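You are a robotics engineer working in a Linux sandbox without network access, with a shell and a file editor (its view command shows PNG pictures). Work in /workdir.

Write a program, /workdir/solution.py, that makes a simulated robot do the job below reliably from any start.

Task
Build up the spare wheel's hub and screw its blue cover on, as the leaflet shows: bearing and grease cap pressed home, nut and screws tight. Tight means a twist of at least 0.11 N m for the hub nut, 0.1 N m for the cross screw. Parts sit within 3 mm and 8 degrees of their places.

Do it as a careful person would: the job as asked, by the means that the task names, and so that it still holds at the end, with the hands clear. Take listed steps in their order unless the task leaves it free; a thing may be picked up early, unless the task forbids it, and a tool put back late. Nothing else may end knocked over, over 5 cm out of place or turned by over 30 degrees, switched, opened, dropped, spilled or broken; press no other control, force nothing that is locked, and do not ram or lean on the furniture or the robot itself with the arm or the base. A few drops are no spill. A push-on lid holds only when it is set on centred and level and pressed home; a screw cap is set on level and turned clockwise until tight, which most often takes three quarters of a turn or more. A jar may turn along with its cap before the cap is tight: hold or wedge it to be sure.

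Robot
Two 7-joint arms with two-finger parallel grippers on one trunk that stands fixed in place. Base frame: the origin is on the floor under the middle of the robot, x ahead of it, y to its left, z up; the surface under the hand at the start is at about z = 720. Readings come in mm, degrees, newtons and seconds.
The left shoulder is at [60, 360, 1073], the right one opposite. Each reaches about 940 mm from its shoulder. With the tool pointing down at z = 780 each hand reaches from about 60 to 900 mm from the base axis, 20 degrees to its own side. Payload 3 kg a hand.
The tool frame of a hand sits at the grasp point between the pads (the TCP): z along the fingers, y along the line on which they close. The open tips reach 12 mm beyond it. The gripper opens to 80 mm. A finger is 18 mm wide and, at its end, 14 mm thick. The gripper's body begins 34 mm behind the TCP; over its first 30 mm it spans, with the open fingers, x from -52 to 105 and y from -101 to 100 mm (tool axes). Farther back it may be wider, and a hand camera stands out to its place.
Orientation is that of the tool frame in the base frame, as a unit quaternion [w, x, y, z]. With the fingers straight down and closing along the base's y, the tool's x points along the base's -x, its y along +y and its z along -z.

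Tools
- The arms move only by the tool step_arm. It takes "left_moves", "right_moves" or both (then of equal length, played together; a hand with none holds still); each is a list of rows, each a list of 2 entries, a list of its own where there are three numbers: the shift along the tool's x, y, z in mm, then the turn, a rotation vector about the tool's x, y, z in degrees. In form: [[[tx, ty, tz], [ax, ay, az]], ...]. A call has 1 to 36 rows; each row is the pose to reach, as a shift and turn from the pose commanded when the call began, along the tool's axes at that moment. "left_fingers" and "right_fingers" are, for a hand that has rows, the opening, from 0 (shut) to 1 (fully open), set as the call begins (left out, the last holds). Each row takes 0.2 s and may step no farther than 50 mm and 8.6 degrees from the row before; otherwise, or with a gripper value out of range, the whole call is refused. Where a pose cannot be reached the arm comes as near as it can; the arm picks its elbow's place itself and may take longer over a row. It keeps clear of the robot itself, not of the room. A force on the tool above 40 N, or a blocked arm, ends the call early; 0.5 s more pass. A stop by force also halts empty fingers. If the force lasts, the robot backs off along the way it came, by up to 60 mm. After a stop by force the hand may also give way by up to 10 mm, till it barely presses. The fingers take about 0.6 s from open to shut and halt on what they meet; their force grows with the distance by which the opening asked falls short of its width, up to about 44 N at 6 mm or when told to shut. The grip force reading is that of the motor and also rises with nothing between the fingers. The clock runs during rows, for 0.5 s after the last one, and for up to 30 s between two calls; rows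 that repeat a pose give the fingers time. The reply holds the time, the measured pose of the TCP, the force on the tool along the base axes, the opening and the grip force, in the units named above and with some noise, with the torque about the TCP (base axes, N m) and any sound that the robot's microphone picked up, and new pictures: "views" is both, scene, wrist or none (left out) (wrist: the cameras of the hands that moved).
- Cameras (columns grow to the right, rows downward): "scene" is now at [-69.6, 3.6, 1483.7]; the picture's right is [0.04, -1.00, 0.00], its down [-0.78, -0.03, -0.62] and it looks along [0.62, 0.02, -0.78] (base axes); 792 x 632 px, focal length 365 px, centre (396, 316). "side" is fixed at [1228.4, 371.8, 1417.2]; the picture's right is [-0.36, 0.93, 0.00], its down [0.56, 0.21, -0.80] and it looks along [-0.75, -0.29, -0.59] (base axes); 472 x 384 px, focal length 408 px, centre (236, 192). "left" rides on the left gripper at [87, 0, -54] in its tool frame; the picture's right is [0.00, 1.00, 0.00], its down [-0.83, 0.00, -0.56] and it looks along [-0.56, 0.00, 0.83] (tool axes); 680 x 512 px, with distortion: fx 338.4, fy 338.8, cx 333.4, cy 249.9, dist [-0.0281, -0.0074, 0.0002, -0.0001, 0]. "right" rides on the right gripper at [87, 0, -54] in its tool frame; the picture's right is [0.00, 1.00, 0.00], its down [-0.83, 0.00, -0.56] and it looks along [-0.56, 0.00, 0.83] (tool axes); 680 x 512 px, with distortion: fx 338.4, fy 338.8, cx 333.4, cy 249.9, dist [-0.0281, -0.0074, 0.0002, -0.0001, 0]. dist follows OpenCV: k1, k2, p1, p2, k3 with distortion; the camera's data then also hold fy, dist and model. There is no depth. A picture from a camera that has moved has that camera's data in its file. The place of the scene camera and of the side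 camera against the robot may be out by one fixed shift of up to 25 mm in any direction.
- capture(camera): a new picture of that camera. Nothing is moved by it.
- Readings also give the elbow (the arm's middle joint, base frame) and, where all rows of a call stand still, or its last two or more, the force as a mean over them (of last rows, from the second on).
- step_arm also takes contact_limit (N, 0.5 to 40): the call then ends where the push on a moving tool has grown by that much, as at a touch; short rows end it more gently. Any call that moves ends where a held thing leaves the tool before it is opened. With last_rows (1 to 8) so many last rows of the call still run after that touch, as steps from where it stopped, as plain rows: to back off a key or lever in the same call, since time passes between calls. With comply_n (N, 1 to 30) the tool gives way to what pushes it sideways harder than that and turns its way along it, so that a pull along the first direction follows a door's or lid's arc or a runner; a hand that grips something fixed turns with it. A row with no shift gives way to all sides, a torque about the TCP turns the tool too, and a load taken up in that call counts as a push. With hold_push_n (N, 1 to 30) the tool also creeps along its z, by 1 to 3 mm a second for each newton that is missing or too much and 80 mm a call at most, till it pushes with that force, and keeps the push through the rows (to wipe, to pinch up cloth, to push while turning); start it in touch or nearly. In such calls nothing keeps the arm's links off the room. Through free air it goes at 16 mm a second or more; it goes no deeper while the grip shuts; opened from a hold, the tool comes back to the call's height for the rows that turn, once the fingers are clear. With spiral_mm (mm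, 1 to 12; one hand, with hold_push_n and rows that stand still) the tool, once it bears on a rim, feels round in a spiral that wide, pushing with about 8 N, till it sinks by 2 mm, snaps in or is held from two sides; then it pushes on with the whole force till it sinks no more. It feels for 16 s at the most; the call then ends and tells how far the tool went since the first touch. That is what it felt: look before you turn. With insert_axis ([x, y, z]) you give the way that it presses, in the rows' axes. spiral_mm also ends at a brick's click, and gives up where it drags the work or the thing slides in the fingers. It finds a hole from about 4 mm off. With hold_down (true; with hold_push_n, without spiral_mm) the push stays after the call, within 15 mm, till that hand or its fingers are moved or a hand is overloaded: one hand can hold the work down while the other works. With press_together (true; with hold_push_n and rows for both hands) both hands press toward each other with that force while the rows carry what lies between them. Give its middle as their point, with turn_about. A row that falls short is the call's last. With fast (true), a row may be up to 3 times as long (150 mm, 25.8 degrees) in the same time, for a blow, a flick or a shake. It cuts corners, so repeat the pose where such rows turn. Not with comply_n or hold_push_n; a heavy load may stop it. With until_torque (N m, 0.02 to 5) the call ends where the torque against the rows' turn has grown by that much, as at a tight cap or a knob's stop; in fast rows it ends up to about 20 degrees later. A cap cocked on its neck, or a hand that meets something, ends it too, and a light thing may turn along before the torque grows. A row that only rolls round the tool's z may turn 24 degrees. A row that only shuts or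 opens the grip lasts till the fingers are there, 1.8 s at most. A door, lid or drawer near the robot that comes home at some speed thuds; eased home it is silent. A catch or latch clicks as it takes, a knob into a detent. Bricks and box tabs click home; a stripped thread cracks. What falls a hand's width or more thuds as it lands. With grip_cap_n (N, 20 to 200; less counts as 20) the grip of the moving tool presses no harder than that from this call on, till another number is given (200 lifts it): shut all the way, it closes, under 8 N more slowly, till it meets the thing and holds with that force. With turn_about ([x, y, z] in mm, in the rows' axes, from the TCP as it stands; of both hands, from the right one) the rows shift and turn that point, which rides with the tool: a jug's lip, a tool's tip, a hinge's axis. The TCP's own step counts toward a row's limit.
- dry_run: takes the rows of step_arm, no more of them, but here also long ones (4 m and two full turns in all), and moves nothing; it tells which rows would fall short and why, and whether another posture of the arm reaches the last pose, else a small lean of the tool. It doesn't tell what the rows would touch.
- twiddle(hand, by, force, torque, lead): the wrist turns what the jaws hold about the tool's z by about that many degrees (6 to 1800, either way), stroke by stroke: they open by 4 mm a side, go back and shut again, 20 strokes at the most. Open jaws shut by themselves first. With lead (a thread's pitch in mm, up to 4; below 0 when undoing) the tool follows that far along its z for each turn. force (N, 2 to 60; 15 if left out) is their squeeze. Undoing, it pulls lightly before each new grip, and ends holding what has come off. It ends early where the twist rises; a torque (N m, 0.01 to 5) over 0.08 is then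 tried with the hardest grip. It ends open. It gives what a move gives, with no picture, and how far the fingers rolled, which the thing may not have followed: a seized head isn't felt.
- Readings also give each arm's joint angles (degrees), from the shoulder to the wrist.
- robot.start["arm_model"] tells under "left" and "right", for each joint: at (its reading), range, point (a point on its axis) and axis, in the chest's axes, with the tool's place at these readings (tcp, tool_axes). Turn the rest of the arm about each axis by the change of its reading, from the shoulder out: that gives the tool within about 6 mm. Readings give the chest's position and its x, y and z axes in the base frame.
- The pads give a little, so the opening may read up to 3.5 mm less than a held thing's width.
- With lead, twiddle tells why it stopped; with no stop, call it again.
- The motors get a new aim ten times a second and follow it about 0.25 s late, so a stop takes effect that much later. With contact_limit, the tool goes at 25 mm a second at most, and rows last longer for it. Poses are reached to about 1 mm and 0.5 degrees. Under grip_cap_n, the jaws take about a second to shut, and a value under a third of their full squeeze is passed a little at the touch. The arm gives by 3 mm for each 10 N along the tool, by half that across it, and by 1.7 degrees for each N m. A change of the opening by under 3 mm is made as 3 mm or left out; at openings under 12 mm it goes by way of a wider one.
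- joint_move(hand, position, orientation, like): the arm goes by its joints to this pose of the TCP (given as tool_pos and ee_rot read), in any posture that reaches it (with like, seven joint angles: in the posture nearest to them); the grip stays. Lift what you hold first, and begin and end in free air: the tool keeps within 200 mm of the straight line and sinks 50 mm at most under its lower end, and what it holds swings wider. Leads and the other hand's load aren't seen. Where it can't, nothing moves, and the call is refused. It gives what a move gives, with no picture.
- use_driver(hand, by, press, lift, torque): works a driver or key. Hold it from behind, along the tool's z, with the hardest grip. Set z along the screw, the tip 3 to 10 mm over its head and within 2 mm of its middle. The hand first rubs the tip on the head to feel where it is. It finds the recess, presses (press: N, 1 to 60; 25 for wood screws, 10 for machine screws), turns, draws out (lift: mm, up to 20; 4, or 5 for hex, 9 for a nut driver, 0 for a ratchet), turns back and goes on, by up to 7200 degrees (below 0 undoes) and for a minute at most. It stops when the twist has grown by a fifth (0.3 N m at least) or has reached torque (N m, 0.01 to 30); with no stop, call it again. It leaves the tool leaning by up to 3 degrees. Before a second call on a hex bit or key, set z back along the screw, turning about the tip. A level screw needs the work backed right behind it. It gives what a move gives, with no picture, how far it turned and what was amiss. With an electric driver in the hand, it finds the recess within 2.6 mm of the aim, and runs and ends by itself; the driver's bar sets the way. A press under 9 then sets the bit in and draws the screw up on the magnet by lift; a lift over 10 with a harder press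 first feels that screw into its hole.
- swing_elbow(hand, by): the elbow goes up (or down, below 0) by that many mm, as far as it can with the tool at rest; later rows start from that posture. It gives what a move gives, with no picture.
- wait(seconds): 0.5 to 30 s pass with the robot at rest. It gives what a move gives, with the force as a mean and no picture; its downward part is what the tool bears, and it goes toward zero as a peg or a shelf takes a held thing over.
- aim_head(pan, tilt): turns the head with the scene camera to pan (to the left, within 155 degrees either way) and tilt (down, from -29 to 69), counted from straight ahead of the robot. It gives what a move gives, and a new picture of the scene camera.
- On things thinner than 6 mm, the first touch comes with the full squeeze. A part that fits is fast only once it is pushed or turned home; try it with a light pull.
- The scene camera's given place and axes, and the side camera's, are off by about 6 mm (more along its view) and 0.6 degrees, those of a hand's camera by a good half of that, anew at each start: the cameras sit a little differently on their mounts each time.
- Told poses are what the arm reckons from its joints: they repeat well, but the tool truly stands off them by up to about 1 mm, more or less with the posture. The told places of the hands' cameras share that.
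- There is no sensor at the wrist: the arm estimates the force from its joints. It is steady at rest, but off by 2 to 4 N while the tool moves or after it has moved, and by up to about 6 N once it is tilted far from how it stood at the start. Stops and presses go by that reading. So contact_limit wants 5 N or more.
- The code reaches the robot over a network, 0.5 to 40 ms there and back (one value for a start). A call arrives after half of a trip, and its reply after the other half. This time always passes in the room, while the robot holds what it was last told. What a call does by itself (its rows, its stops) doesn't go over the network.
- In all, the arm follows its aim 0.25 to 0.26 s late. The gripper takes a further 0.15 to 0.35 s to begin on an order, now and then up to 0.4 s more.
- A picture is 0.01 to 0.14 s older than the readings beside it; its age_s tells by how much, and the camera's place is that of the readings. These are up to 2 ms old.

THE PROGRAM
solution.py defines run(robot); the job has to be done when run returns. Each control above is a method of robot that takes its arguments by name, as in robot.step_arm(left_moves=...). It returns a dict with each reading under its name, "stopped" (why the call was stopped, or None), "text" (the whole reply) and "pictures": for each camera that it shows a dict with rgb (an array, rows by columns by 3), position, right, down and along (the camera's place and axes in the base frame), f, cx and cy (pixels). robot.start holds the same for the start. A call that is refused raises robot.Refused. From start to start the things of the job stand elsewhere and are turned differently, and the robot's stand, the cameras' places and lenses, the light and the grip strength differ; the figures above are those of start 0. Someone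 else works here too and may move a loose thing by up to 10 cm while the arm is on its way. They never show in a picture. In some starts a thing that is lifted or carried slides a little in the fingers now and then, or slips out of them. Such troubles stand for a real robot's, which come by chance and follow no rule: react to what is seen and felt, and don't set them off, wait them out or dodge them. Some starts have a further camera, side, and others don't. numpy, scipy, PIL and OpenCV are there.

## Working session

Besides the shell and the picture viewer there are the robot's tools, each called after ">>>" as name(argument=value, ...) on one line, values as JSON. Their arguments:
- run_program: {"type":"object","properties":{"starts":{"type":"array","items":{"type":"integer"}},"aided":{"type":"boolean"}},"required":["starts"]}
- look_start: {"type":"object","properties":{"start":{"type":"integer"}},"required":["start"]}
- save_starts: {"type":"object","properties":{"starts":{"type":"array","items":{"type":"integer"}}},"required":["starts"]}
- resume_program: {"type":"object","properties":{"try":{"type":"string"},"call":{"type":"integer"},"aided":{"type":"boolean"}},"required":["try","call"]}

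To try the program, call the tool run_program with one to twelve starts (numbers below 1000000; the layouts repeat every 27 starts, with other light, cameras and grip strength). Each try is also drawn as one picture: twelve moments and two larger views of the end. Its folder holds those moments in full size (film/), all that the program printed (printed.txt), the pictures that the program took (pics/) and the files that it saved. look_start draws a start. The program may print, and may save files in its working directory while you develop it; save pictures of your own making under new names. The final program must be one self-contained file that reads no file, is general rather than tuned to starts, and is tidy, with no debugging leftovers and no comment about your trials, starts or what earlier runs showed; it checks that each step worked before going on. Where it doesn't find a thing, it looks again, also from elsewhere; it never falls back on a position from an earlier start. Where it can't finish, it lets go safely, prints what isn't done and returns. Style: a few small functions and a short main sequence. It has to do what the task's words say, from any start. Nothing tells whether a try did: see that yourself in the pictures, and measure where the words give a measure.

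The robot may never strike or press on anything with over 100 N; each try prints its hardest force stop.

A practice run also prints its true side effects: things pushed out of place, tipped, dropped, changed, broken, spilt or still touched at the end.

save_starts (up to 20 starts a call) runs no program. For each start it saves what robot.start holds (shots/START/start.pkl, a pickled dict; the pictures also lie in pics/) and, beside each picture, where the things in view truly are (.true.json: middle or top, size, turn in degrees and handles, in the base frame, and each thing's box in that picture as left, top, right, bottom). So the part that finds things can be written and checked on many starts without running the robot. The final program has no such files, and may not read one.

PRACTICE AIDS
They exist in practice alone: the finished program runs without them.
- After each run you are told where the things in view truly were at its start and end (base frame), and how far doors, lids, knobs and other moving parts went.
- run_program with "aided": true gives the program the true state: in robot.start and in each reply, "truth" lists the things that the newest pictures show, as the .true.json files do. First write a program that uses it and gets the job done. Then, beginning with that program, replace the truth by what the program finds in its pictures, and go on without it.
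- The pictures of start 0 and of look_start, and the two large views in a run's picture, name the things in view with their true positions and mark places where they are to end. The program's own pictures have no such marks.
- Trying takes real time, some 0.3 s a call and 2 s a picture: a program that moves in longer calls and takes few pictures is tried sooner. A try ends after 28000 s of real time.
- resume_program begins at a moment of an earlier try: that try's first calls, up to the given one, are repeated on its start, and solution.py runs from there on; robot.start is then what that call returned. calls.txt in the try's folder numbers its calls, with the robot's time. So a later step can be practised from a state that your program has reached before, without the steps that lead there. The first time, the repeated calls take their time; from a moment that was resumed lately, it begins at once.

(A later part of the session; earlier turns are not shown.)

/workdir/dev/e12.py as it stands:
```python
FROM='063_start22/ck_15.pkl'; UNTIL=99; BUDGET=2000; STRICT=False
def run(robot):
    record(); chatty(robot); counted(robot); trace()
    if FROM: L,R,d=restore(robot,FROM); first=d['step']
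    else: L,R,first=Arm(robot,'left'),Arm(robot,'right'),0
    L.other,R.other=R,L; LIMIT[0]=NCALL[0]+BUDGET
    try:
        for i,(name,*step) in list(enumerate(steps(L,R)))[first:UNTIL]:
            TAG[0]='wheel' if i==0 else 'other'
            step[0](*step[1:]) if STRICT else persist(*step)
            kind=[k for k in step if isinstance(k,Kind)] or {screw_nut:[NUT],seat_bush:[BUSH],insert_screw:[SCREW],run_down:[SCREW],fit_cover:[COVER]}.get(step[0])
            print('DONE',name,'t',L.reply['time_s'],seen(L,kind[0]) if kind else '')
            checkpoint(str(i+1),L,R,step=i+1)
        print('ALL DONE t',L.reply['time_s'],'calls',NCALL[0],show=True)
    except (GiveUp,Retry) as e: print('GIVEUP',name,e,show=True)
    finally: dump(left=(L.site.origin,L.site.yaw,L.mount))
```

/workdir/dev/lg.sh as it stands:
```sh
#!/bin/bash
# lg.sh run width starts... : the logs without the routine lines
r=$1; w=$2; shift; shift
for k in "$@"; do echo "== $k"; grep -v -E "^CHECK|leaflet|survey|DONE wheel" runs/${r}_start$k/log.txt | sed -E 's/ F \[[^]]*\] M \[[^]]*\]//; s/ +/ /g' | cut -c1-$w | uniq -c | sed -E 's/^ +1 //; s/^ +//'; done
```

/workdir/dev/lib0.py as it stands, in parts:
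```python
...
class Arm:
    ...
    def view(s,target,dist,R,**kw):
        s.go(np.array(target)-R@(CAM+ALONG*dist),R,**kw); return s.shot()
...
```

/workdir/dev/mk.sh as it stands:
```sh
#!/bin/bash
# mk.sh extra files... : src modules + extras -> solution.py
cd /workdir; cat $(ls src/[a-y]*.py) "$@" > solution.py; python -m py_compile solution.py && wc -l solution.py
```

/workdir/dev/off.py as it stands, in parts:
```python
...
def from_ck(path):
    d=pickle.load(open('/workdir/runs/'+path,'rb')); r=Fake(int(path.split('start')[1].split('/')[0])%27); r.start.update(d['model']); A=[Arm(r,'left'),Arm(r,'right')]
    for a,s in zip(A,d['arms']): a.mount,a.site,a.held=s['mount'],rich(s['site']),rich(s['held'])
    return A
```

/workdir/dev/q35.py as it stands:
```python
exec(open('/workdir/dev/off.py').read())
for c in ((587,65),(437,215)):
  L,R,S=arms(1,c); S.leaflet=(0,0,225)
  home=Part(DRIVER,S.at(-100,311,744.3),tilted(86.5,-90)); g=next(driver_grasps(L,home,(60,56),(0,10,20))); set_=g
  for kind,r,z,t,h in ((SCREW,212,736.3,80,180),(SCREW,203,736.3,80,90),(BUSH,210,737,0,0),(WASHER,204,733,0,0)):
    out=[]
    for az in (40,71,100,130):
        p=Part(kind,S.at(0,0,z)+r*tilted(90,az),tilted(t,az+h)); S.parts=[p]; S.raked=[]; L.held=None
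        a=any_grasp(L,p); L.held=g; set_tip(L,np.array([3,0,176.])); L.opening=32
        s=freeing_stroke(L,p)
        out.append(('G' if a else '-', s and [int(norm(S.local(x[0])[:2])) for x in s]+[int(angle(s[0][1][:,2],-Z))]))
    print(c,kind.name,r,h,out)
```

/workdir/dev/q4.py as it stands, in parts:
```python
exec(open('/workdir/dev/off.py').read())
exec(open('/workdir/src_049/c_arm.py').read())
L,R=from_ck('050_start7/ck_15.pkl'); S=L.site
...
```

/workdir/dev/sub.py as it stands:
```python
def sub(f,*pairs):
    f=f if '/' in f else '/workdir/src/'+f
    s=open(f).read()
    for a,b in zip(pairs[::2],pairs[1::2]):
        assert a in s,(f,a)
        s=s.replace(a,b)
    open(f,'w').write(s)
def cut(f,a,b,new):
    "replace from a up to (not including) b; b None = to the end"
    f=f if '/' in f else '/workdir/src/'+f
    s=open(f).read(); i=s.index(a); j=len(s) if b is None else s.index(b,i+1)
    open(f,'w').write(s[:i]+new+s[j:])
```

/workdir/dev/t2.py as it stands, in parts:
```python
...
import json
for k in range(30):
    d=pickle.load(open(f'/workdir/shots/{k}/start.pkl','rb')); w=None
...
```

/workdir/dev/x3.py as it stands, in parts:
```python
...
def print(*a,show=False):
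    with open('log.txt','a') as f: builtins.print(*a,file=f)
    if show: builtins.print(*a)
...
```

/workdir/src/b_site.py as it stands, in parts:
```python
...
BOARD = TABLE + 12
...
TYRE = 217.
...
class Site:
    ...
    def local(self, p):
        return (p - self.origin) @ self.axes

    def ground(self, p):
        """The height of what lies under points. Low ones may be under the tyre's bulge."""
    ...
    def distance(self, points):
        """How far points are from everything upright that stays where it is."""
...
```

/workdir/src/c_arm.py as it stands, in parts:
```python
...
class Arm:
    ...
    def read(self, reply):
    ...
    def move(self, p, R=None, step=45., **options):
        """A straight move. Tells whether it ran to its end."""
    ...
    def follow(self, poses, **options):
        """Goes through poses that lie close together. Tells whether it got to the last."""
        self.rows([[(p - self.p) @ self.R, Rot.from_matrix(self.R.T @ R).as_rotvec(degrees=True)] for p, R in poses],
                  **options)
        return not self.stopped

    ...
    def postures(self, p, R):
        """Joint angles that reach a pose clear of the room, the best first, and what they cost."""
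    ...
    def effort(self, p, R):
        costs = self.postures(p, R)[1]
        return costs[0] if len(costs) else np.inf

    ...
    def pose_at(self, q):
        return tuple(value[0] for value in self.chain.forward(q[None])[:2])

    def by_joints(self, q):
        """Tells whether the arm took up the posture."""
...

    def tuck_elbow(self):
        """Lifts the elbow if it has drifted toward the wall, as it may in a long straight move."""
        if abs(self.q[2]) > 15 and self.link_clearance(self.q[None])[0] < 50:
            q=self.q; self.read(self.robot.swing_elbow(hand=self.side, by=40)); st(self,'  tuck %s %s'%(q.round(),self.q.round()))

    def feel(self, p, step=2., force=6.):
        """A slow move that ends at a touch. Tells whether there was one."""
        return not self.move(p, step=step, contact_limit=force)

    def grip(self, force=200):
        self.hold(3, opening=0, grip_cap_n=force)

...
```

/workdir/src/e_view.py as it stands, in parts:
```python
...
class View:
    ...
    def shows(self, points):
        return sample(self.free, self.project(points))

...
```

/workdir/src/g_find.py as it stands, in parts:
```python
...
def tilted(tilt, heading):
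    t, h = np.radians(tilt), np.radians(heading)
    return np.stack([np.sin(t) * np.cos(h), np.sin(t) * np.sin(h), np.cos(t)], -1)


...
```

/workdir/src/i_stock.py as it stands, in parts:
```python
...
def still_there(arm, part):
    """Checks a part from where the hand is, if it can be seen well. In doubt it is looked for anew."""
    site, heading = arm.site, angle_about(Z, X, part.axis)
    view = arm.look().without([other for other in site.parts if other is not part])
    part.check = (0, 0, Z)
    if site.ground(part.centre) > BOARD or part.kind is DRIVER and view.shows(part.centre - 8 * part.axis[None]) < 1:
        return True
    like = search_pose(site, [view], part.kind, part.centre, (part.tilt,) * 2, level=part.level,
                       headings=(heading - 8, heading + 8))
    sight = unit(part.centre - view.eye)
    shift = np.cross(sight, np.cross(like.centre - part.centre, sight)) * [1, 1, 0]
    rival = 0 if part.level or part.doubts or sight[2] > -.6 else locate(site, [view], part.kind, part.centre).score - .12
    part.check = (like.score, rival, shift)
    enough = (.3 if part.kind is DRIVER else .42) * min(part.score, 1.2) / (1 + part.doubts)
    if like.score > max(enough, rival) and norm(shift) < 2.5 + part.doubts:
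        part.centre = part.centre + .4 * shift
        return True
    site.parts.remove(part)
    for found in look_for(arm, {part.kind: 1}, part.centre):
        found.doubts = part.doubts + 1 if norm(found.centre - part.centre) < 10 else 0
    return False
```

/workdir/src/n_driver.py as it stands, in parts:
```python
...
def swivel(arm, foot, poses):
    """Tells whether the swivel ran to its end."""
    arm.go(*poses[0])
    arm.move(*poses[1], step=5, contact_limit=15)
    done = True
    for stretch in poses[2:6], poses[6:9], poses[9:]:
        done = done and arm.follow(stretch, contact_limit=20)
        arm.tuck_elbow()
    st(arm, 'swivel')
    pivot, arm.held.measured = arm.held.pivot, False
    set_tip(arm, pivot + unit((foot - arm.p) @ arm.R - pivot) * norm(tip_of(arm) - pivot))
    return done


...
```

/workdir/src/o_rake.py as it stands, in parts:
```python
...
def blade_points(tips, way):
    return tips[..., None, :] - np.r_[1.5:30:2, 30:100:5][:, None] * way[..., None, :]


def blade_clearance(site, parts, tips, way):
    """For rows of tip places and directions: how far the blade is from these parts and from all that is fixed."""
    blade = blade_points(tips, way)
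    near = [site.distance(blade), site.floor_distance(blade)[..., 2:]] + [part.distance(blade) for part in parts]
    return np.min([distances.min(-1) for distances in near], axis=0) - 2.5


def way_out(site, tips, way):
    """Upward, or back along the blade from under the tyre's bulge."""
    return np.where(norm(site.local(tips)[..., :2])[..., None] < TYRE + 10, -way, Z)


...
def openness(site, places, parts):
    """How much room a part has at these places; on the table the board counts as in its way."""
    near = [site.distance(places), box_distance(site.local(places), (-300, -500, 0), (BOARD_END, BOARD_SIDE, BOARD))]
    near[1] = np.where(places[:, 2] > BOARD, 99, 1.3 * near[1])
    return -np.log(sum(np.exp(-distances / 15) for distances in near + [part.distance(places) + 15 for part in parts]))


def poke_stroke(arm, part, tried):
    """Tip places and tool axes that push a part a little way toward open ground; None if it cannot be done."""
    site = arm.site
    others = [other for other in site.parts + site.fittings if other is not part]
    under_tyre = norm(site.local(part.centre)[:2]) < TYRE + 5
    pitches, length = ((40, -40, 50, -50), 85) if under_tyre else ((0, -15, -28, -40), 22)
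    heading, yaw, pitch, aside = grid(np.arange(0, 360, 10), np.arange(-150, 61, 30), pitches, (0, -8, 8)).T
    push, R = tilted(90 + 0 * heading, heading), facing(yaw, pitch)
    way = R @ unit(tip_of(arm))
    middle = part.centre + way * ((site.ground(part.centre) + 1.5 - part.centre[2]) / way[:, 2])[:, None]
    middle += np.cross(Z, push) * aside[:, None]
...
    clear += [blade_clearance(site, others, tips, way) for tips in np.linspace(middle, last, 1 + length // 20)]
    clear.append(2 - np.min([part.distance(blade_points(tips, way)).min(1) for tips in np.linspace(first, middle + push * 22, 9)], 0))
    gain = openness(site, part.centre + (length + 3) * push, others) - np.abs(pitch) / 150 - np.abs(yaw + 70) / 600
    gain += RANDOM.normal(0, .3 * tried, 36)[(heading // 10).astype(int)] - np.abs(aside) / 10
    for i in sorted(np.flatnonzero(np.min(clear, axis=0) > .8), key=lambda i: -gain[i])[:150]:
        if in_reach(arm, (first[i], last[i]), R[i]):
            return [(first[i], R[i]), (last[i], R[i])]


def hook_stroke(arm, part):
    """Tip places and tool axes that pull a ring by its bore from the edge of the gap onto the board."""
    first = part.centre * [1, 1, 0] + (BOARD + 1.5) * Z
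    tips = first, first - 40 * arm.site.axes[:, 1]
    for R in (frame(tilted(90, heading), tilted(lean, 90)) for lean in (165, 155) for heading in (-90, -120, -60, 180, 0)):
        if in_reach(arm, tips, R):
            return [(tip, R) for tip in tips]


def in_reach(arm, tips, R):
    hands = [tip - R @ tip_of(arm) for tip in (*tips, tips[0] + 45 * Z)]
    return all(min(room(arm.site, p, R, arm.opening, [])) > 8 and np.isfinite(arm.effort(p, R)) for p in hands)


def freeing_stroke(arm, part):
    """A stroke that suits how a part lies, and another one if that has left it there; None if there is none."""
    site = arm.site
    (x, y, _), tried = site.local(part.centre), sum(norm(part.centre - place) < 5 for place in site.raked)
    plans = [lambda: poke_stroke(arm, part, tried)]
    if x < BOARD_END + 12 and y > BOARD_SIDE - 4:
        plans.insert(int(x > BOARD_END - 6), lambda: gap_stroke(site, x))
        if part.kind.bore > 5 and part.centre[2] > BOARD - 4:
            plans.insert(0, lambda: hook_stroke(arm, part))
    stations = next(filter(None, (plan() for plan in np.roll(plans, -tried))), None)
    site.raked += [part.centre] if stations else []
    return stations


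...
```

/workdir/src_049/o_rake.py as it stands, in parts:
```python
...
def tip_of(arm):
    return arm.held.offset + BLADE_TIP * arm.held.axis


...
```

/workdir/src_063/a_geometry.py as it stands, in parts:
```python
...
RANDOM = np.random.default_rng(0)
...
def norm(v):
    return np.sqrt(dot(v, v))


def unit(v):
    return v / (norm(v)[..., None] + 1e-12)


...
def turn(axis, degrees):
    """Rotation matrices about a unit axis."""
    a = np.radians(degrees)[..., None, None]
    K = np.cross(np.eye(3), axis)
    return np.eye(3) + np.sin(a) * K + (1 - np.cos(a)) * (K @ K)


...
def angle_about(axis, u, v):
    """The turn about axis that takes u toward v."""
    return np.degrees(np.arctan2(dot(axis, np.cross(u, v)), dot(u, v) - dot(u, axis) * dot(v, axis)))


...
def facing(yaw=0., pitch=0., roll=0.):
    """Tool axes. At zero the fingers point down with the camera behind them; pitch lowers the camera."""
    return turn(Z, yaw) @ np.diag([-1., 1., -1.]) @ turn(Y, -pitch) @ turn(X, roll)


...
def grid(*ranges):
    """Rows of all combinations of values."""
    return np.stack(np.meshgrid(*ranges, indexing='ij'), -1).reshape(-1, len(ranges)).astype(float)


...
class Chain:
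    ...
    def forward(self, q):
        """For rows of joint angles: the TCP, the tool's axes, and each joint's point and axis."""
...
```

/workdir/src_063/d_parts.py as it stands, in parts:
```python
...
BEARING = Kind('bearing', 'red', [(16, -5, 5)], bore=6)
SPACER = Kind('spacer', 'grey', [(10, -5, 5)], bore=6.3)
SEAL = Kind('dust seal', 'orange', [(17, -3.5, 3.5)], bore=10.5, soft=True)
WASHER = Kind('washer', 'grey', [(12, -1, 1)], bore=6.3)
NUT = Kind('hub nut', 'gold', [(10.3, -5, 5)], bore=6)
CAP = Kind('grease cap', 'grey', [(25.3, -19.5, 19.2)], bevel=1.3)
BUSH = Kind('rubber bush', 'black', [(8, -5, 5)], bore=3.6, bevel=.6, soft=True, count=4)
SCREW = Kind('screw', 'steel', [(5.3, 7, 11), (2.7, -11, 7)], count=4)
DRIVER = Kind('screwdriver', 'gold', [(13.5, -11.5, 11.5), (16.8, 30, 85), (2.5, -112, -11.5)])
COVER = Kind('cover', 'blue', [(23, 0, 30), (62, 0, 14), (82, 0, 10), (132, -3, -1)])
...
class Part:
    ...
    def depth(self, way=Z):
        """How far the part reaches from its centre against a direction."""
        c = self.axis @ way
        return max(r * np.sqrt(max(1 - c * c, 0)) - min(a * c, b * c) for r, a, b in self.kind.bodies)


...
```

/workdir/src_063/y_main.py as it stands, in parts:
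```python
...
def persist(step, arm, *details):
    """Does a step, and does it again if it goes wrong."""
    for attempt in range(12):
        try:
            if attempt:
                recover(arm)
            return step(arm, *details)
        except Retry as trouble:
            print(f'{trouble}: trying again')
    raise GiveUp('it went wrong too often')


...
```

```bash
cd /workdir; dev/lg.sh 064 210 22 | head -110
```

```text
== 22
POSTURE [ 43. -0. -33. 151. 20. 30. -100.] [-8. -0. 8. 0. -0. -0. 0.] None
again t 1316.2 True screwdriver(-101,306|87|1.29) err [ -0.2 -11.7 -2.7]/0 0.52 0.00 [-1. -0.1]
grip screwdriver sq 1 pitch 9 w 33.5 t 1323.1 [484.1 313.5 749.6] op 32.4 | 
point down (np.float64(0.3943602474696408), np.float64(52.5))
swivel t 1347.2 [720.8 239.9 950. ] op 31.9 | 
tip [ -3.43 -1.27 176.83] 0.24
tip touch t 1358.6 [664.6 394.3 905.2] op 31.9 | stopped in row 22 (left hand): the force on the tool changed by as much as was asked; the 
tip [ -1.43 -1.07 173.53] 0.16
driver mid in tool [-1. -0.8 71.1] model [-0.6 -0.4 72.3] op 31.9 85 -130.0
RAKE [('screw', array([ 69., 205., 741.]), 48)]
REFUSED it found no way there; nothing moved [524. 345. 900.] [ 31. 2. -27. 148. 112. 18. -132.]
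tip [156. 224.2 733.3] F [-1.4 -2.7 2.4] None 
tip [ -0.63 -0.47 173.53] 0.27
REFUSED it found no way there; nothing moved [ 784. 181. 1029.] [ 17. 58. -1. 33. -10. 100. -44.]
look_for ['screw'] [156. 224. 733.] ['screw(72,210|99|0.72) err [-2.2 10.8 3. ]/80']
RAKE [('screw', array([ 72., 210., 739.]), 99)]
tip [ 83.3 224.3 733.5] F [-1.7 -0.7 1. ] None scre(74,199,36|80,180)
tip [ -1.23 -0.87 173.53] -0.08
tip [ -1.23 -0.67 173.53] 0.23
tip touch t 1431.6 [666.6 394.7 905.3] op 31.9 | stopped in row 17 (left hand): the force on the tool changed by as much as was asked; the 
tip [ -0.83 -0.47 173.6 ] 0.24
driver mid in tool [-0.3 -0.4 70.2] model [-0.3 -0.2 72.4] op 31.9 84 -123.0
look_for ['screw'] [ 83. 224. 734.] ['screw(74,199|80|0.74) err [0.6 0.4 0.6]/80']
RAKE [('screw', array([ 75., 200., 737.]), 80)]
the left arm found no way: trying again
swivel t 1476.7 [487.2 318. 751.7] op 31.9 | 
POSTURE [ 9. 1. -12. 152. -26. 26. -84.] [-17. -0. 17. 0. -1. -0. 1.] None
look_for ['screwdriver'] [-100. 311. 744.] ['screwdriver(-102,309|86|1.25) err [ 0.2 -13.6 -2.7]/0']
again t 1492.4 True screwdriver(-102,309|86|1.25) err [ 0.2 -13.3 -2.7]/0 0.87 0.00 [0. 0.6]
grip screwdriver sq 1 pitch 0 w 33.5 t 1501.5 [483.9 319.5 751.3] op 32.4 | 
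point down (np.float64(0.14077235859107773), np.float64(52.5))
swivel t 1522.3 [720.3 239.6 947.4] op 31.3 | 
tip [ -0.62 -0.51 173.8 ] 0.24
tip touch t 1530.2 [667.2 396.2 911.2] op 31.3 | stopped in row 12 (left hand): the force on the tool changed by as much as was asked; the 
tip [ -2.62 -0.51 179.48] 0.24
driver mid in tool [ 1.3 -0.2 76.9] model [-1.1 -0.2 78.3] op 31.3 86 -132.0
RAKE [('screw', array([ 75., 200., 737.]), 80)]
POSTURE [ 3. 2. -6. 154. 128. 32. -155.] [ 11. 0. -11. -0. -0. 0. 0.] None
tip [160.1 220.6 733. ] F [-1.4 -2.2 1.9] None 
tip [ -2.02 -0.31 179.49] 0.32
look_for ['screw'] [160. 221. 733.] ['screw(86,202|80|0.75) err [3.7 7.2 0.6]/81']
RAKE []
POSTURE [ 51. -1. -47. 147. -46. 47. -50.] [-10. 7. 10. -14. 14. 4. -9.] stopped (left hand):
STOP call 1023 stopped (left hand): the held thing left the tool; the commanded pose is now the left [556.2, 391.5, 947.5] [0.9, 2.1, 3.4] [40.7, 6.1, -36.9, 133.1, -32.0, 51.0, -58.6] lay_driver_back>lay_drive
a part slipped out: trying again
look_for ['screwdriver'] [-34. 356. 890.] ['screwdriver(-41,303|86|1.35) err [ 2.1 -13.3 1.3]/115']
look_for ['screw'] [ 86. 202. 737.] ['screw(84,202|80|0.60) err [2.6 6.8 0.6]/81']
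again t 1609.4 False screw(86,202|80|0.75) err [3.7 7.2 0.6]/81 0.16 0.34 [-2.9 -4.3]
the screw lies elsewhere: trying again
look_for ['screwdriver'] [-42. 304. 744.] ['screwdriver(-41,303|86|1.28) err [ 2.1 -13.5 1.3]/115']
again t 1632.0 False screwdriver(-41,303|86|1.35) err [ 2.1 -13.3 1.3]/115 0.29 0.00 [-1.9 -7.1]
the screwdriver lies elsewhere: trying again
look_for ['screwdriver'] [-42. 304. 744.] ['screwdriver(-41,303|86|1.29) err [ 2.2 -13.4 1.3]/115']
again t 1654.7 False screwdriver(-41,303|86|1.28) err [ 2.1 -13.5 1.3]/115 0.25 0.00 [-1.9 -6.5]
the screwdriver lies elsewhere: trying again
look_for ['screwdriver'] [-41. 304. 744.] ['screwdriver(-41,303|86|1.27) err [ 2. -13.6 1.3]/115']
again t 1677.7 False screwdriver(-41,303|86|1.29) err [ 2.2 -13.4 1.3]/115 0.28 0.00 [-2.3 -7.7]
the screwdriver lies elsewhere: trying again
look_for ['screwdriver'] [-42. 304. 744.] ['screwdriver(-41,303|86|1.28) err [ 1.9 -13.4 1.3]/115']
again t 1695.3 False screwdriver(-41,303|86|1.27) err [ 2. -13.6 1.3]/115 0.26 0.00 [-2. -7.6]
the screwdriver lies elsewhere: trying again
look_for ['screwdriver'] [-42. 304. 744.] ['screwdriver(-41,303|86|1.28) err [ 2.2 -13.4 1.3]/115']
again t 1719.9 False screwdriver(-41,303|86|1.28) err [ 1.9 -13.4 1.3]/115 0.27 0.00 [-1.3 -6.6]
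the screwdriver lies elsewhere: trying again
look_for ['screwdriver'] [-41. 304. 744.] ['screwdriver(-41,303|86|1.29) err [ 2.1 -13.4 1.3]/115']
again t 1744.9 False screwdriver(-41,303|86|1.28) err [ 2.2 -13.4 1.3]/115 0.28 0.00 [-1.9 -7.8]
the screwdriver lies elsewhere: trying again
again t 1760.8 True screwdriver(-42,300|86|1.29) err [ 1.4 -16.4 1.3]/115 0.25 0.00 [-1.6 -7.6]
grip screwdriver sq 1 pitch 19 w 33.5 t 1768.2 [537.1 309.2 752.4] op 32.1 | 
point down (np.float64(0.9936991518916288), np.float64(52.5))
POSTURE [ -1. 4. 0. 140. -20. 35. -89.] [-9. 0. 9. 0. -1. 0. 0.] None
swivel t 1795.8 [721.1 240.5 952.8] op 28.9 | 
tip [ -0.73 -0.7 178.9 ] 0.30
tip touch t 1806.7 [666.5 395.2 908.4] op 28.9 | stopped in row 19 (left hand): the force on the tool changed by as much as was asked; the 
tip [ -0.13 -0.3 176.7 ] 0.21
driver mid in tool [ 1.6 -4.4 73.4] model [-0.1 -0.1 75.5] op 28.9 86 -23.0
RAKE [('screw', array([ 85., 202., 737.]), 80)]
REFUSED it found no way there; nothing moved [ 604. 274. 1006.] [ 78. 12. -60. 126. 138. -7. -108.]
tip [170.9 222.2 734.2] F [-0.9 -4.1 0.9] None 
tip [ -0.73 0.1 176.7 ] 0.40
STOP call 1162 stopped (left hand): the held thing left the tool; the commanded pose is now the left [633.0, 328.4, 1097.9] [-0.5, 0.2, 3.4] [-9.5, 3.6, 13.0, 110.2, -1.1, 66.4, 5.8] rake>look_for>look_for>look
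a part slipped out: trying again
look_for ['screwdriver'] [ 46. 263. 1036.] ['screwdriver(-82,310|86|1.26) err [-12.4 3.5 -2.7]/22']
again t 1894.4 True screwdriver(-82,310|87|1.09) err [-12.7 3.4 -2.7]/22 0.48 0.00 [-0.3 -0. ]
grip screwdriver sq 1 pitch 9 w 33.5 t 1905.5 [446.5 383.5 750.6] op 32.7 | 
point down (np.float64(0.3833834559736902), np.float64(52.5))
STOP call 1207 stopped (left hand): the held thing left the tool; the commanded pose is now the left [612.6, 332.7, 891.7] [-0.2, 1.1, 0.8] [1.9, 16.4, 0.9, 125.7, -0.7, 39.0, -141.0] take_driver>point_down>swi
a part slipped out: trying again
look_for ['screwdriver'] [ 73. 302. 895.] ['screwdriver(85,269|87|1.17) err [-10.8 -6.8 4.3]/173']
again t 1928.7 True screwdriver(85,269|87|1.17) err [-10.6 -6.8 4.3]/173 0.93 0.00 [ 0.3 -0. ]
grip screwdriver sq 1 pitch 19 w 33.5 t 1937.8 [674.1 336.1 747.8] op 26.5 | 
POSTURE [-15. 3. 12. 146. 9. 42. 25.] [ 9. 0. -9. -0. 1. 0. -1.] None
POSTURE [ 9. 1. -12. 152. -26. 26. -84.] [-17. -0. 17. -0. -1. 0. 1.] None
look_for ['screwdriver'] [-100. 311. 744.] ['screwdriver(-99,310|86|1.24) err [ -0.1 -13.1 4.3]/173']
the screwdriver lay badly: trying again
GIVEUP put screw 4 in it went wrong too often
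```

```bash
cd /workdir; export OMP_NUM_THREADS=1 OPENBLAS_NUM_THREADS=1; python - <<'E'
exec(open('/workdir/dev/sub.py').read())
cut('o_rake.py','def poke_stroke','def hook_stroke','''def under_tyre(site, part):
    return norm(site.local(part.centre)[:2]) < TYRE + 7


def best_stroke(arm, gains, tips, R):
    """Of strokes with these gains, rows of tip places and tool axes, one that gains much and is easy; or None."""
    order = (i for i in np.argsort(-gains)[:min(np.isfinite(gains).sum(), 150)] if in_reach(arm, tips[[0, -1], i], R[i]))
    costs = [(arm.effort(tips[0, i] - R[i] @ tip_of(arm), R[i]) / 8 - gains[i], i) for i in islice(order, 20)]
    return [(tip, R[min(costs)[1]]) for tip in tips[:, min(costs)[1]]] if costs else None


def poke_stroke(arm, part, tried):
    """Tip places and tool axes that push a part a little way toward open ground; None if it cannot be done."""
    site = arm.site
    others = [other for other in site.parts + site.fittings if other is not part]
    pitches, length = ((30, -30, 42, -42), 50) if under_tyre(site, part) else ((0, -15, -28, -40), 22)
    heading, yaw, pitch, aside = grid(np.arange(0, 360, 10), np.arange(-150, 61, 30), pitches, (0, -8, 8)).T
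    push, R = tilted(90 + 0 * heading, heading), facing(yaw, pitch)
    way = R @ unit(tip_of(arm))
    middle = part.centre + way * ((site.ground(part.centre) + 1.5 - part.centre[2]) / way[:, 2])[:, None]
    middle += np.cross(Z, push) * aside[:, None]
    behind = np.array([part.depth(direction) for direction in push]) + 5.5 + np.abs(pitch) / 15
    first, last = middle - push * behind[:, None], middle + push * length
    clear = [blade_clearance(site, others + [part], first + up * way_out(site, first, way), way) for up in (0, 10, 25)]
    clear += [blade_clearance(site, others, tips, way) for tips in np.linspace(middle, last, 3)]
    passing = np.linspace(first, middle + push * 22, 9)
    clear.append(2 - np.min([part.distance(blade_points(tips, way)).min(1) for tips in passing], 0))
    gains = openness(site, part.centre + 25 * push, others) - np.abs(pitch) / 150 - np.abs(yaw + 70) / 600
    gains += RANDOM.normal(0, .3 * tried, 36)[(heading // 10).astype(int)] - np.abs(aside) / 10
    return best_stroke(arm, np.where(np.min(clear, axis=0) > .8, gains, -np.inf), np.array([first, last]), R)


def rolling_stroke(arm, part):
    """Tip places and tool axes that roll a screw out from under the tyre, on the arc that it takes by itself."""
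    site, spoke = arm.site, unit(part.axis * [1, 1, 0])
    others = [other for other in site.parts + site.fittings if other is not part]
    sense, along, yaw, pitch = grid((1, -1), (3, 0, -3), np.arange(-150, 61, 30), (20, -20, 30, -30, 42, -42)).T
    arcs = turn(Z, np.arange(-25, 140, 22)[:, None] * sense) @ spoke * (22 + along)[:, None]
    tips, R = part.centre * [1, 1, 0] - 22 * spoke + (BOARD + 1.2) * Z + arcs, facing(yaw, pitch)
    clear = np.min([blade_clearance(site, others, row, R @ unit(tip_of(arm))) for row in tips], axis=0)
    gains = openness(site, tips[4] + 4 * Z, others) - np.abs(pitch) / 50 + along / 10
    return best_stroke(arm, np.where(clear > .5, gains, -np.inf), tips, R)


''')
sub('o_rake.py','''    stations = next(filter(None, (plan() for''','''    if part.kind is SCREW and under_tyre(site, part):
        plans.insert(0, lambda: rolling_stroke(arm, part))
    stations = next(filter(None, (plan() for''')
sub('i_stock.py','''    site, heading = arm.site, angle_about(Z, X, part.axis)
''','''    site, heading = arm.site, angle_about(Z, X, part.axis)
''','''    if site.ground(part.centre) > BOARD or part.kind is DRIVER and view.shows(part.centre - 8 * part.axis[None]) < 1:
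        return True
''','''    hidden = part.kind is DRIVER and view.shows(part.centre - 8 * part.axis[None]) < 1
    if hidden or site.ground(part.centre) > BOARD or part.doubts > 1:
        return True
''')
sub('y_main.py','range(12)','range(30)')
sub('/workdir/dev/q35.py',',(BUSH,210,737,0,0),(WASHER,204,733,0,0)',',(SCREW,210,736.3,80,135),(BUSH,214,740,90,0)')
E
time python dev/q35.py;  dev/mk.sh dev/x3.py dev/e12.py
```

```text
(587, 65) screw 212 180 [('-', [211, 209, 210, 215, 223, 233, 242, 250, 30]), ('-', [211, 209, 210, 215, 223, 233, 242, 250, 30]), ('-', [211, 209, 210, 215, 223, 233, 242, 250, 30]), ('-', [211, 209, 210, 215, 223, 233, 242, 250, 30])]
(587, 65) screw 203 90 [('-', [206, 223, 42]), ('-', [207, 222, 30]), ('-', [207, 223, 30]), ('-', [207, 223, 30])]
(587, 65) screw 210 135 [('-', [207, 211, 217, 224, 231, 237, 242, 244, 42]), ('-', [207, 211, 217, 224, 231, 237, 242, 244, 30]), ('-', [207, 211, 217, 224, 231, 237, 242, 244, 30]), ('-', [207, 211, 217, 224, 231, 237, 242, 244, 30])]
(587, 65) rubber bush 214 0 [('-', [208, 224, 30]), ('-', [207, 225, 30]), ('-', [208, 225, 30]), ('-', [208, 225, 30])]
(437, 215) screw 212 180 [('-', [211, 209, 210, 215, 223, 233, 242, 250, 30]), ('-', [211, 209, 210, 215, 223, 233, 242, 250, 30]), ('-', [211, 209, 210, 215, 223, 233, 242, 250, 30]), ('-', [211, 209, 210, 215, 223, 233, 242, 250, 30])]
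(437, 215) screw 203 90 [('-', [206, 223, 42]), ('-', [207, 221, 42]), ('-', [207, 223, 30]), ('-', None)]
(437, 215) screw 210 135 [('-', [207, 211, 217, 224, 231, 237, 242, 244, 42]), ('-', [205, 209, 215, 224, 232, 239, 245, 247, 42]), ('-', [207, 211, 217, 224, 231, 237, 242, 244, 30]), ('-', [209, 244, 30])]
(437, 215) rubber bush 214 0 [('-', [208, 224, 30]), ('-', [207, 225, 30]), ('-', [208, 225, 30]), ('-', [212, 219, 42])]
2367 solution.py
real	0m40.303s
user	0m37.303s
sys	0m1.899s
```

>>> resume_program(try="063_start22", call=880, aided=true)

```text
start 22: the program ran to its end; ended at 2363 s after 624 calls; force stops 0; side effects: none; picture: runs/065_start22/film.png
truly, at the start (base frame, mm): spacer middle [772.0, 405.0, 737.0], turned -90.0 degrees; dust seal middle [807.0, 452.0, 735.0], turned -179.0 degrees; axle washer middle [712.0, 345.0, 743.0], turned -90.0 degrees; rubber bush middle [671.0, 417.0, 737.0], turned -180.0 degrees; rubber bush middle [748.0, 523.0, 737.0], turned 136.0 degrees; rubber bush middle [736.0, 310.0, 737.0], turned -96.0 degrees; rubber bush middle [773.0, 345.0, 737.0], turned -110.0 degrees; blue cover middle [602.0, -300.0, 772.0], turned -90.0 degrees; ball bearing middle [825.0, 357.0, 733.0], turned 125.0 degrees; hub nut middle [712.0, 405.0, 737.0], turned -90.0 degrees; grease cap middle [693.0, 516.0, 751.0], turned 83.0 degrees; cross screw middle [595.0, 523.0, 735.0], turned 88.0 degrees; cross screw middle [609.0, 426.0, 736.0], turned 159.0 degrees; cross screw middle [582.0, 386.0, 743.0], turned -90.0 degrees; cross screw middle [582.0, 339.0, 743.0], turned -90.0 degrees; cross screwdriver middle [487.0, 390.0, 747.0], turned 90.0 degrees
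truly, at the end (base frame, mm): blue cover middle [589.0, 65.0, 837.0], turned -90.0 degrees; cross screw middle [661.0, -9.0, 817.0], turned 52.0 degrees; cross screwdriver middle [486.0, 387.0, 745.0], turned 93.0 degrees; old engine middle [736.0, -756.0, 852.0], turned -90.0 degrees
ALL DONE t 2362.7 calls 1504
```

```bash
cd /workdir; dev/lg.sh 065 190 22 | grep -v -E "^stroke|POSTURE|^tip \[ ?-?[0-9.]+ +-?[0-9.]+ +17" | head -120
```

```text
== 22
again t 1316.0 True screwdriver(-101,306|87|1.29) err [ -0.1 -11.6 -2.7]/0 0.54 0.00 [-0.8 0.2]
grip screwdriver sq 1 pitch 9 w 33.5 t 1323.7 [483.9 313.2 750.9] op 32.7 | 
point down (np.float64(0.38005479648660456), np.float64(52.5))
swivel t 1346.9 [720.2 238.7 947.7] op 31.3 | 
tip touch t 1357.8 [665.6 393.7 907.7] op 31.3 | stopped in row 19 (left hand): the force on the tool changed by as much as was asked; the 
driver mid in tool [ 3. -0.7 73. ] model [-0.7 -0.2 74.8] op 31.3 87 -133.0
RAKE [('screw', array([ 69., 205., 741.]), 48)]
tip [ 67.8 203.7 733.5] F [-0.4 2.2 -0.4] None scre(75,200,36|80,-175)
tip [ 76.3 203.2 732.6] F [-0.1 1.5 0.1] None scre(83,200,36|81,174)
tip [ 85.3 208.1 733.4] F [ 0.1 -0.4 -1.1] None scre(90,200,36|81,161)
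tip [ 91.8 215.1 734.2] F [ 1.6 -1.3 0.1] None scre(92,200,36|81,154)
tip [ 94.2 226.4 732.7] F [ 0.5 1.2 -0.2] None scre(92,200,36|81,154)
tip [ 93.6 232.7 733.2] F [0.6 2. 1.3] None scre(92,200,36|81,154)
tip [ 89.2 242.7 733.3] F [ 1.7 -0.3 0.2] None scre(92,200,36|81,154)
STOP call 942 stopped (left hand): the held thing left the tool; the commanded pose is now the left [701.3, 349.7, 997.0] [1.2, 1.6, -0.4] [7.0, 24.0, -5.8, 95.2, -2.2, 68.2, -31.1] rake>loo
a part slipped out: trying again
look_for ['screwdriver'] [106. 289. 936.] ['screwdriver(191,230|86|1.28) err [15.1 0.8 -0.7]/79']
again t 1431.8 True screwdriver(190,230|87|1.05) err [14.3 0.9 -0.7]/79 0.42 0.00 [ 0. -0.6]
grip screwdriver sq 1 pitch 9 w 33.5 t 1437.2 [834.6 277.8 749.9] op 28.9 | 
STOP call 977 stopped in row 4 (left hand): the held thing left the tool; the commanded pose i left [832.4, 282.1, 796.2] [-0.9, -0.4, 2.2] [4.4, 58.5, -0.2, 70.8, 14.9, 43.8, -23.4] insert_
a part slipped out: trying again
look_for ['screwdriver'] [188. 234. 790.] ['screwdriver(193,231|86|1.37) err [14.2 -0.1 -0.7]/79']
again t 1455.8 True screwdriver(193,231|86|1.37) err [14.1 -0. -0.7]/79 0.43 0.00 [-0.2 0.2]
grip screwdriver sq 1 pitch 9 w 33.5 t 1464.0 [837. 278. 751.] op 28.6 | 
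point down (np.float64(0.35451093808332107), np.float64(52.5))
swivel t 1484.5 [720.9 240.5 952.3] op 28.9 | 
tip touch t 1493.3 [665.2 396.3 908.1] op 28.9 | stopped in row 16 (left hand): the force on the tool changed by as much as was asked; the 
driver mid in tool [ 3.2 -4.9 73.5] model [-0.3 -0.9 75.2] op 28.9 87 -40.0
RAKE [('screw', array([ 92., 202., 737.]), 80)]
tip [ 88.5 200.3 733.6] F [-0.8 1.4 -1.9] None scre(95,199,36|81,152)
tip [ 99.2 198.7 733.2] F [-0.3 1.8 0. ] None scre(105,196,36|81,149)
tip [109.8 199.5 733.5] F [0.4 1.7 0.4] None scre(113,193,36|81,138)
tip [116. 204.9 732.9] F [ 0.7 2.7 -0.5] None scre(114,192,36|81,134)
tip [122.3 213.8 733.6] F [-0.1 0.6 -0.8] None scre(114,192,36|81,134)
tip [123.4 222.6 732.4] F [-1.2 1.1 0.5] None scre(114,192,36|81,134)
tip [122.1 231.6 734.3] F [ 0.3 0.1 -0.3] None scre(114,192,36|81,134)
look_for ['screw'] [122. 232. 734.] ['screw(114,193|80|1.19) err [0.6 1.2 0.6]/81']
RAKE [('screw', array([115., 194., 737.]), 80)]
tip [134.7 199.9 733. ] F [-0.1 0.3 -0.1] None scre(140,193,36|80,-4)
tip touch t 1549.4 [666. 395.3 908.1] op 28.9 | stopped in row 17 (left hand): the force on the tool changed by as much as was asked; the 
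driver mid in tool [ 2.2 -4.9 73.9] model [-0.4 -0.7 75.2] op 28.9 87 -30.0
look_for ['screw'] [135. 200. 733.] ['screw(141,194|80|1.21) err [0.2 0.9 0.6]/81']
RAKE [('screw', array([142., 194., 737.]), 80)]
tip [156.2 211.5 733.9] F [-0.1 -0.7 -0.8] None scre(169,210,36|80,27)
look_for ['screw'] [156. 211. 734.] ['screw(169,210|80|1.25) err [0.2 0.3 0.6]/80']
RAKE []
swivel t 1605.3 [486.9 317.2 755.9] op 28.9 | stopped in row 4 (left hand): the force on the tool changed by as much as was asked; the c
look_for ['screwdriver'] [-100. 311. 744.] ['screwdriver(-101,310|87|1.23) err [ 4.4 -13.6 -0.7]/79']
again t 1621.7 True screw(169,210|80|1.25) err [0.2 0.6 0.6]/80 1.23 1.11 [0. 0.5]
grip screw sq 0 pitch 4 w 23.1 t 1629.3 [758.8 279. 746.4] op 21.1 | 
set down screw False [ 82. 332. 748.]
look_for ['screw'] [ 80. 330. 736.] ['screw(79,329|80|1.51) err [-0.9 0.7 0.6]/80']
again t 1661.4 True screw(79,329|80|1.51) err [-0.9 0.6 0.6]/80 0.95 0.00 [-0.2 -0.4]
grip screw sq 1 pitch 30 w 10.6 t 1667.6 [677.8 390.2 747.8] op 9.2 | 
set down screw True [ 1. 280. 759.]
again t 1692.3 True screw(-5,274|0|1.00) err [-0.5 1.8 -0. ]/0 0.90 0.00 [-0.3 0.2]
grip screw sq 1 pitch 0 w 10.6 t 1703.5 [582.4 341.9 759.8] op 9.5 | 
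hole [-0.82 -0.63 0. ] 0.5294117647058824
screw in 0.8 t 1719.6 [514.7 -6.4 839.1] op 9.2 | stopped in row 12 (left hand): the force on the tool changed by as much as was asked; the 
DONE put screw 4 in t 1722.2 [([73.3, -74.7, 822.0], 0, -93.0), ([-73.7, -74.7, 822.0], 0, -144.0)]
DONE run screw 1 down t 1823.0 [([-73.7, 72.3, 822.0], 0, 2.0), ([73.3, 72.3, 822.0], 0, 164.0), ([73.3, -74.7, 816.0], 0, 144.0), ([-73.7, -74.7, 822.0], 0, -144.0)]
DONE run screw 2 down t 1926.3 [([-73.7, 72.3, 816.0], 0, -106.0), ([73.3, -74.7, 816.0], 0, 147.0)]
DONE run screw 3 down t 2034.5 [([73.3, 72.3, 816.0], 0, -68.0), ([73.3, -74.7, 816.0], 0, 147.0), ([-73.7, -74.7, 822.0], 0, -144.0)]
DONE run screw 4 down t 2133.3 [([-73.7, 72.3, 817.0], 0, -105.0), ([73.3, -74.7, 817.0], 0, 148.0), ([-73.7, -74.7, 817.0], 0, 33.0)]
again t 2139.9 True screwdriver(-101,310|87|1.23) err [ 4.3 -12.4 -0.7]/79 0.73 0.00 [-0.1 0.4]
grip screwdriver sq 1 pitch 0 w 33.5 t 2148.3 [486.2 320.8 749.2] op 28.9 | 
point down (np.float64(0.1606617384040199), np.float64(52.5))
swivel t 2170.9 [720.7 240.1 947.2] op 28.9 | 
tip touch t 2180.7 [667.4 396.5 906.4] op 28.9 | stopped in row 15 (left hand): the force on the tool changed by as much as was asked; the 
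driver mid in tool [-0.2 -4.1 73. ] model [-0.2 -0.1 73.5] op 28.9 86 -65.0
head [ 73.55 -73.54 827. ]
STOP call 1444 the twist has grown left [659.1, -5.1, 998.0] [-1.8, 0.6, 2.8] [9.6, 33.2, 27.5, 86.2, -15.9, 63.7, -83.9] _run_module_as_main>_run_code><module>>run>persist>tighten
driven [-0.91 0.2 -3.64] idle -0.04 t 2210.5 [659.1 -5.1 998. ] op 28.9 | turned: 96.0 ; stopped: the twist has grown
[([-73.7, 72.3, 816.0], 0, -105.0), ([73.3, -74.7, 816.0], 0, 52.0), ([-73.7, -74.7, 816.0], 0, 33.0)]
DONE tighten screw 1 t 2212.8 
head [-73.25 73.25 827. ]
STOP call 1457 the twist has grown left [513.5, 140.6, 998.2] [-0.6, 0.0, 1.3] [42.6, -2.7, -16.8, 133.3, -0.4, 48.5, -49.2] _run_module_as_main>_run_code><module>>run>persist>tighten
driven [ 0.43 -1.32 -3.44] idle -0.08 t 2249.3 [513.5 140.6 998.2] op 28.9 | turned: 34.0 ; stopped: the twist has grown
[([-73.7, 72.3, 817.0], 0, -172.0), ([73.3, 72.3, 817.0], 0, -67.0), ([73.3, -74.7, 817.0], 0, 52.0), ([-73.7, -74.7, 817.0], 0, 33.0)]
DONE tighten screw 2 t 2251.7 
head [ 72.42 74.04 827. ]
STOP call 1469 the twist has grown left [660.4, 140.7, 997.9] [0.3, -0.6, 3.5] [17.0, 19.1, 3.3, 104.1, -0.9, 55.9, 9.6] _run_module_as_main>_run_code><module>>run>persist>tighten
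driven [ 1.85 -1.84 -3.74] idle 0.01 t 2279.2 [660.4 140.7 997.9] op 29.4 | turned: 20.0 ; stopped: the twist has grown
[([73.3, 72.3, 816.0], 0, -101.0), ([73.3, -74.7, 816.0], 0, 52.0)]
DONE tighten screw 3 t 2281.5 
head [-73.08 -74.13 827. ]
STOP call 1481 the twist has grown left [514.9, -7.8, 998.2] [-0.6, 0.5, 1.3] [23.0, 11.1, 16.5, 116.0, -3.3, 53.3, -48.6] _run_module_as_main>_run_code><module>>run>persist>tighten
driven [-0.97 0.16 -3.46] idle 0.07 t 2324.2 [514.9 -7.8 998.2] op 29.2 | turned: 36.0 ; stopped: the twist has grown
[([73.3, -74.7, 816.0], 0, 52.0), ([-73.7, -74.7, 816.0], 0, -76.0)]
DONE tighten screw 4 t 2326.6 
tuck [-55. 12. 54. 148. -42. 31. -55.] [-26. 8. 26. 149. -30. 27. -63.] t 2339.4 [487.5 358. 848.4] op 28.9 | left hand out of reach, approached as far as the arm can: row 1
tuck [-32. 16. 31. 150. -10. 17. -82.] [-32. 16. 31. 150. -10. 17. -82.] t 2342.6 [487.6 331.7 810.6] op 28.9 | left hand out of reach, approached as far as the arm can: row 1
tuck [-29. 28. 26. 147. -11. 8. -85.] [-21. 26. 22. 147. 8. 8. -99.] t 2346.7 [487.8 316.7 752.4] op 28.6 | left hand out of reach, approached as far as the arm can: row 1 ; the left forear
swivel t 2346.7 [487.8 316.7 752.4] op 28.6 | left hand out of reach, approached as far as the arm can: row 1 ; the left forearm leant on something, up to 25 N
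look_for ['screwdriver'] [-100. 311. 744.] ['screwdriver(-97,308|86|1.23) err [ 4.5 -13.1 -0.7]/79']
DONE lay the screwdriver back t 2357.9 
DONE draw the hand back t 2361.9 
ALL DONE t 2362.7 calls 1504
```

```bash
cd /workdir; export OMP_NUM_THREADS=1 OPENBLAS_NUM_THREADS=1; python - <<'E'
exec(open('/workdir/dev/sub.py').read())
cut('c_arm.py','    def tuck_elbow','    def feel','''    def tuck_elbow(self):
        """Swings the left elbow back from the wall, where it may drift in a long straight move. The tool stays."""
        for _ in range(3):
            options = self.postures(self.p, self.R)[0]
            options = options[norm(self.chain.forward((options + self.q) / 2)[0] - self.p) < 4]
            q=self.q
            if not (len(options) and self.q[2] > max(options[0, 2] + 10, 15) and self.by_joints(options[0])):
                return
            st(self,'  tuck %s %s'%(q.round(),self.q.round()))

''')
sub('n_driver.py','''    for stretch in poses[2:6], poses[6:9], poses[9:]:
        done = done and arm.follow(stretch, contact_limit=20)
        arm.tuck_elbow()
''','''    for stretch in poses[2:4], poses[4:7], poses[7:]:
        arm.tuck_elbow()
        done = done and arm.follow(stretch, contact_limit=20)
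''')
E
cat > dev/q36.py <<'E'
exec(open('/workdir/dev/off.py').read())
L,R=from_ck('063_start22/ck_15.pkl'); S=L.site
def st(*a): print(a[1])
def bj(q): L.q=q; return True
L.by_joints=bj
for q in ([-55,12,54,148,-42,31,-55],[-60,4,60,148,-46,41,-50],[-32,16,31,150,-10,17,-82]):
    L.q=np.array(q,float); L.p,L.R=L.pose_at(L.q); L.tuck_elbow(); print()
L.p=L.p+[2000,0,0]; L.tuck_elbow()
E
python dev/q36.py; cat dev/inj.sh; dev/lg.sh 063 170 21 26 20 | grep -v -E "^stroke|POSTURE" | grep -E -A3 -B3 "askew|lay badly" | head -90
```

```text
  tuck [-55.  12.  54. 148. -42.  31. -55.] [-36.   8.  35. 149. -34.  28. -60.]
  tuck [-36.   8.  35. 149. -34.  28. -60.] [ -2.   6.   3. 150. -26.  26. -66.]

  tuck [-60.   4.  60. 148. -46.  41. -50.] [-39.   2.  39. 148. -44.  40. -52.]
  tuck [-39.   2.  39. 148. -44.  40. -52.] [  7.   2.  -7. 149. -42.  39. -53.]

  tuck [-32.  16.  31. 150. -10.  17. -82.] [ -4.  13.   7. 150.  12.  17. -98.]

#!/bin/bash
# inj.sh run starts : what followed each drop
r=$1; shift
for k in "$@"; do echo "== $k"; grep -E "INJECT|changes|look_for|trying|GIVEUP|^DONE|ALL DONE|RAKE|set down|survey|cover \[" runs/${r}_start$k/log.txt | grep -v "slipped out" | sed -E 's/: trying again//; s/^DONE (.*) t ([0-9]+).*/[\1 \2]\n/; s/^  survey.*/survey/; s/  look_for \[[^]]*\] \[[^]]*\]/ L/; s/\.0//g; s/  set down .* (True|False).*/ put-\1/; s/array//g; s/ err \[[^]]*\]//g; s/ +/ /g' | tr -d "'" | awk '{if($0=="")print ""; else printf "%s;",substr($0,1,130)}' | cut -c1-${W:-700}; done
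RAKE [('rubber bush', array([142., 468., 729.]), 21)]
swivel t 727.7 [339.1 418. 752.3] op 32.0 | 
look_for ['screwdriver'] [-100. 311. 744.] ['screwdriver(-97,315|87|1.29) err [ -1.7 -12.6 -2.7]/22']
the screwdriver sat askew in the hand: trying again
again t 747.4 True screwdriver(-97,315|87|1.29) err [ -1.3 -12.5 -2.7]/22 0.56 0.00 [1. 0.4]
grip screwdriver sq 1 pitch 9 w 33.5 t 755.5 [340.6 422.2 752. ] op 31.7 | 
point down (np.float64(1.4997947525523732), np.float64(52.5))
--
again t 1733.2 True screwdriver(-49,258|86|1.40) err [12.5 -2.4 1.3]/115 1.05 0.00 [-0.1 -1.2]
grip screwdriver sq 0 pitch 0 w 5.0 t 1741.3 [333.2 450.6 748. ] op 5.1 | 
look_for ['screwdriver'] [-100. 311. 744.] ['screwdriver(-100,311|87|1.28) err [ 2.7 -12.7 1.3]/115']
the screwdriver lay badly: trying again
again t 1776.6 True screwdriver(-100,311|87|1.28) err [ 2.8 -12.9 1.3]/115 0.64 0.00 [ 0.3 -0.4]
grip screwdriver sq 1 pitch 9 w 33.5 t 1787.6 [336.1 418.7 751.4] op 32.9 | 
point down (np.float64(1.5139640882622616), np.float64(52.5))
--
driver mid in tool [14.7 -0. 71.5] model [10.1 0.2 74.4] op 31.4 79 145.0
swivel t 1674.7 [339.3 367.4 753. ] op 31.4 | 
look_for ['screwdriver'] [-100. 311. 744.] ['screwdriver(-98,316|87|1.41) err [ -0.7 -13.1 -2.7]/22']
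the screwdriver sat askew in the hand: trying again
again t 1696.9 True screwdriver(-97,315|87|1.41) err [ -0.5 -13.2 -2.7]/22 0.51 0.00 [ 0.4 -0.4]
grip screwdriver sq 1 pitch 9 w 33.5 t 1705.2 [341. 372.4 751.6] op 31.4 | 
point down (np.float64(1.3685261502984887), np.float64(52.5))
```

```bash
cd /workdir; ls -l --time-style=full-iso runs/065_start22/ | awk '{print $7,$9}' | cut -c1-8,19- | sort | sed -n '1,3p;$p'; ls -l --time-style=full-iso runs/064_start22/ | awk '{print $7,$9}' | cut -c1-8,19-| sort | sed -n '1,3p;$p'; for k in 4 9 35 18 22; do ls -l --time-style=full-iso runs/063_start$k/ | awk '{print $7,$9}' | cut -c1-8,19-| sort | sed -n '2p;$p' | tr '\n' ' '; tail -1 runs/063_start$k/calls.txt; done; df -h /workdir | tail -1; free -g | head -2
```

```text
 
00:00:00 calls.txt
00:00:00 film.png
20:08:19 film
 
00:00:00 calls.txt
00:00:00 film.png
19:06:55 film
00:00:00 calls.txt 17:48:03 film 1169 1920.5 s step_arm
00:00:00 calls.txt 17:46:34 film 1256 1977.8 s step_arm
00:00:00 calls.txt 17:43:23 film 1115 1844.4 s step_arm
00:00:00 calls.txt 17:43:15 film 1339 2077.0 s step_arm
00:00:00 calls.txt 18:08:34 film 2001 3306.7 s step_arm
/dev/vda        252G   11G   71G  13% /
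               total        used        free      shared  buff/cache   available
Mem:               3           0           3           0           0           3
```

```bash
cd /workdir; python - <<'E'
exec(open('/workdir/dev/sub.py').read())
import re
s=open('dev/e12.py').read(); s=re.sub(r"^FROM=[^;]*; UNTIL=\d+; BUDGET=\d+;","FROM=None; UNTIL=99; BUDGET=1500;",s,flags=re.M)
s=s.replace("            TAG[0]='wheel'","            if i in SKIP: continue\n            TAG[0]='wheel'").replace("def run(robot):","SKIP=globals().get('SKIP',())\ndef run(robot):")
open('dev/e12.py','w').write(s)
s=open('dev/inject.py').read(); s=re.sub(r"QUOTA=\{.*\}","SKIP=(17,18,19,21,22,23)\nQUOTA={BEARING:0,SPACER:0,SEAL:0,WASHER:0,NUT:1,CAP:1,BUSH:2,SCREW:2,DRIVER:1,COVER:1}",s); open('dev/inject.py','w').write(s)
E
sed -i 's/INJECT|changes/INJECT|fallen/' dev/inj.sh; dev/mk.sh dev/x3.py dev/inject.py dev/e12.py; head -3 dev/e12.py
```

```text
2402 solution.py
FROM=None; UNTIL=99; BUDGET=1500; STRICT=False
SKIP=globals().get('SKIP',())
def run(robot):
```

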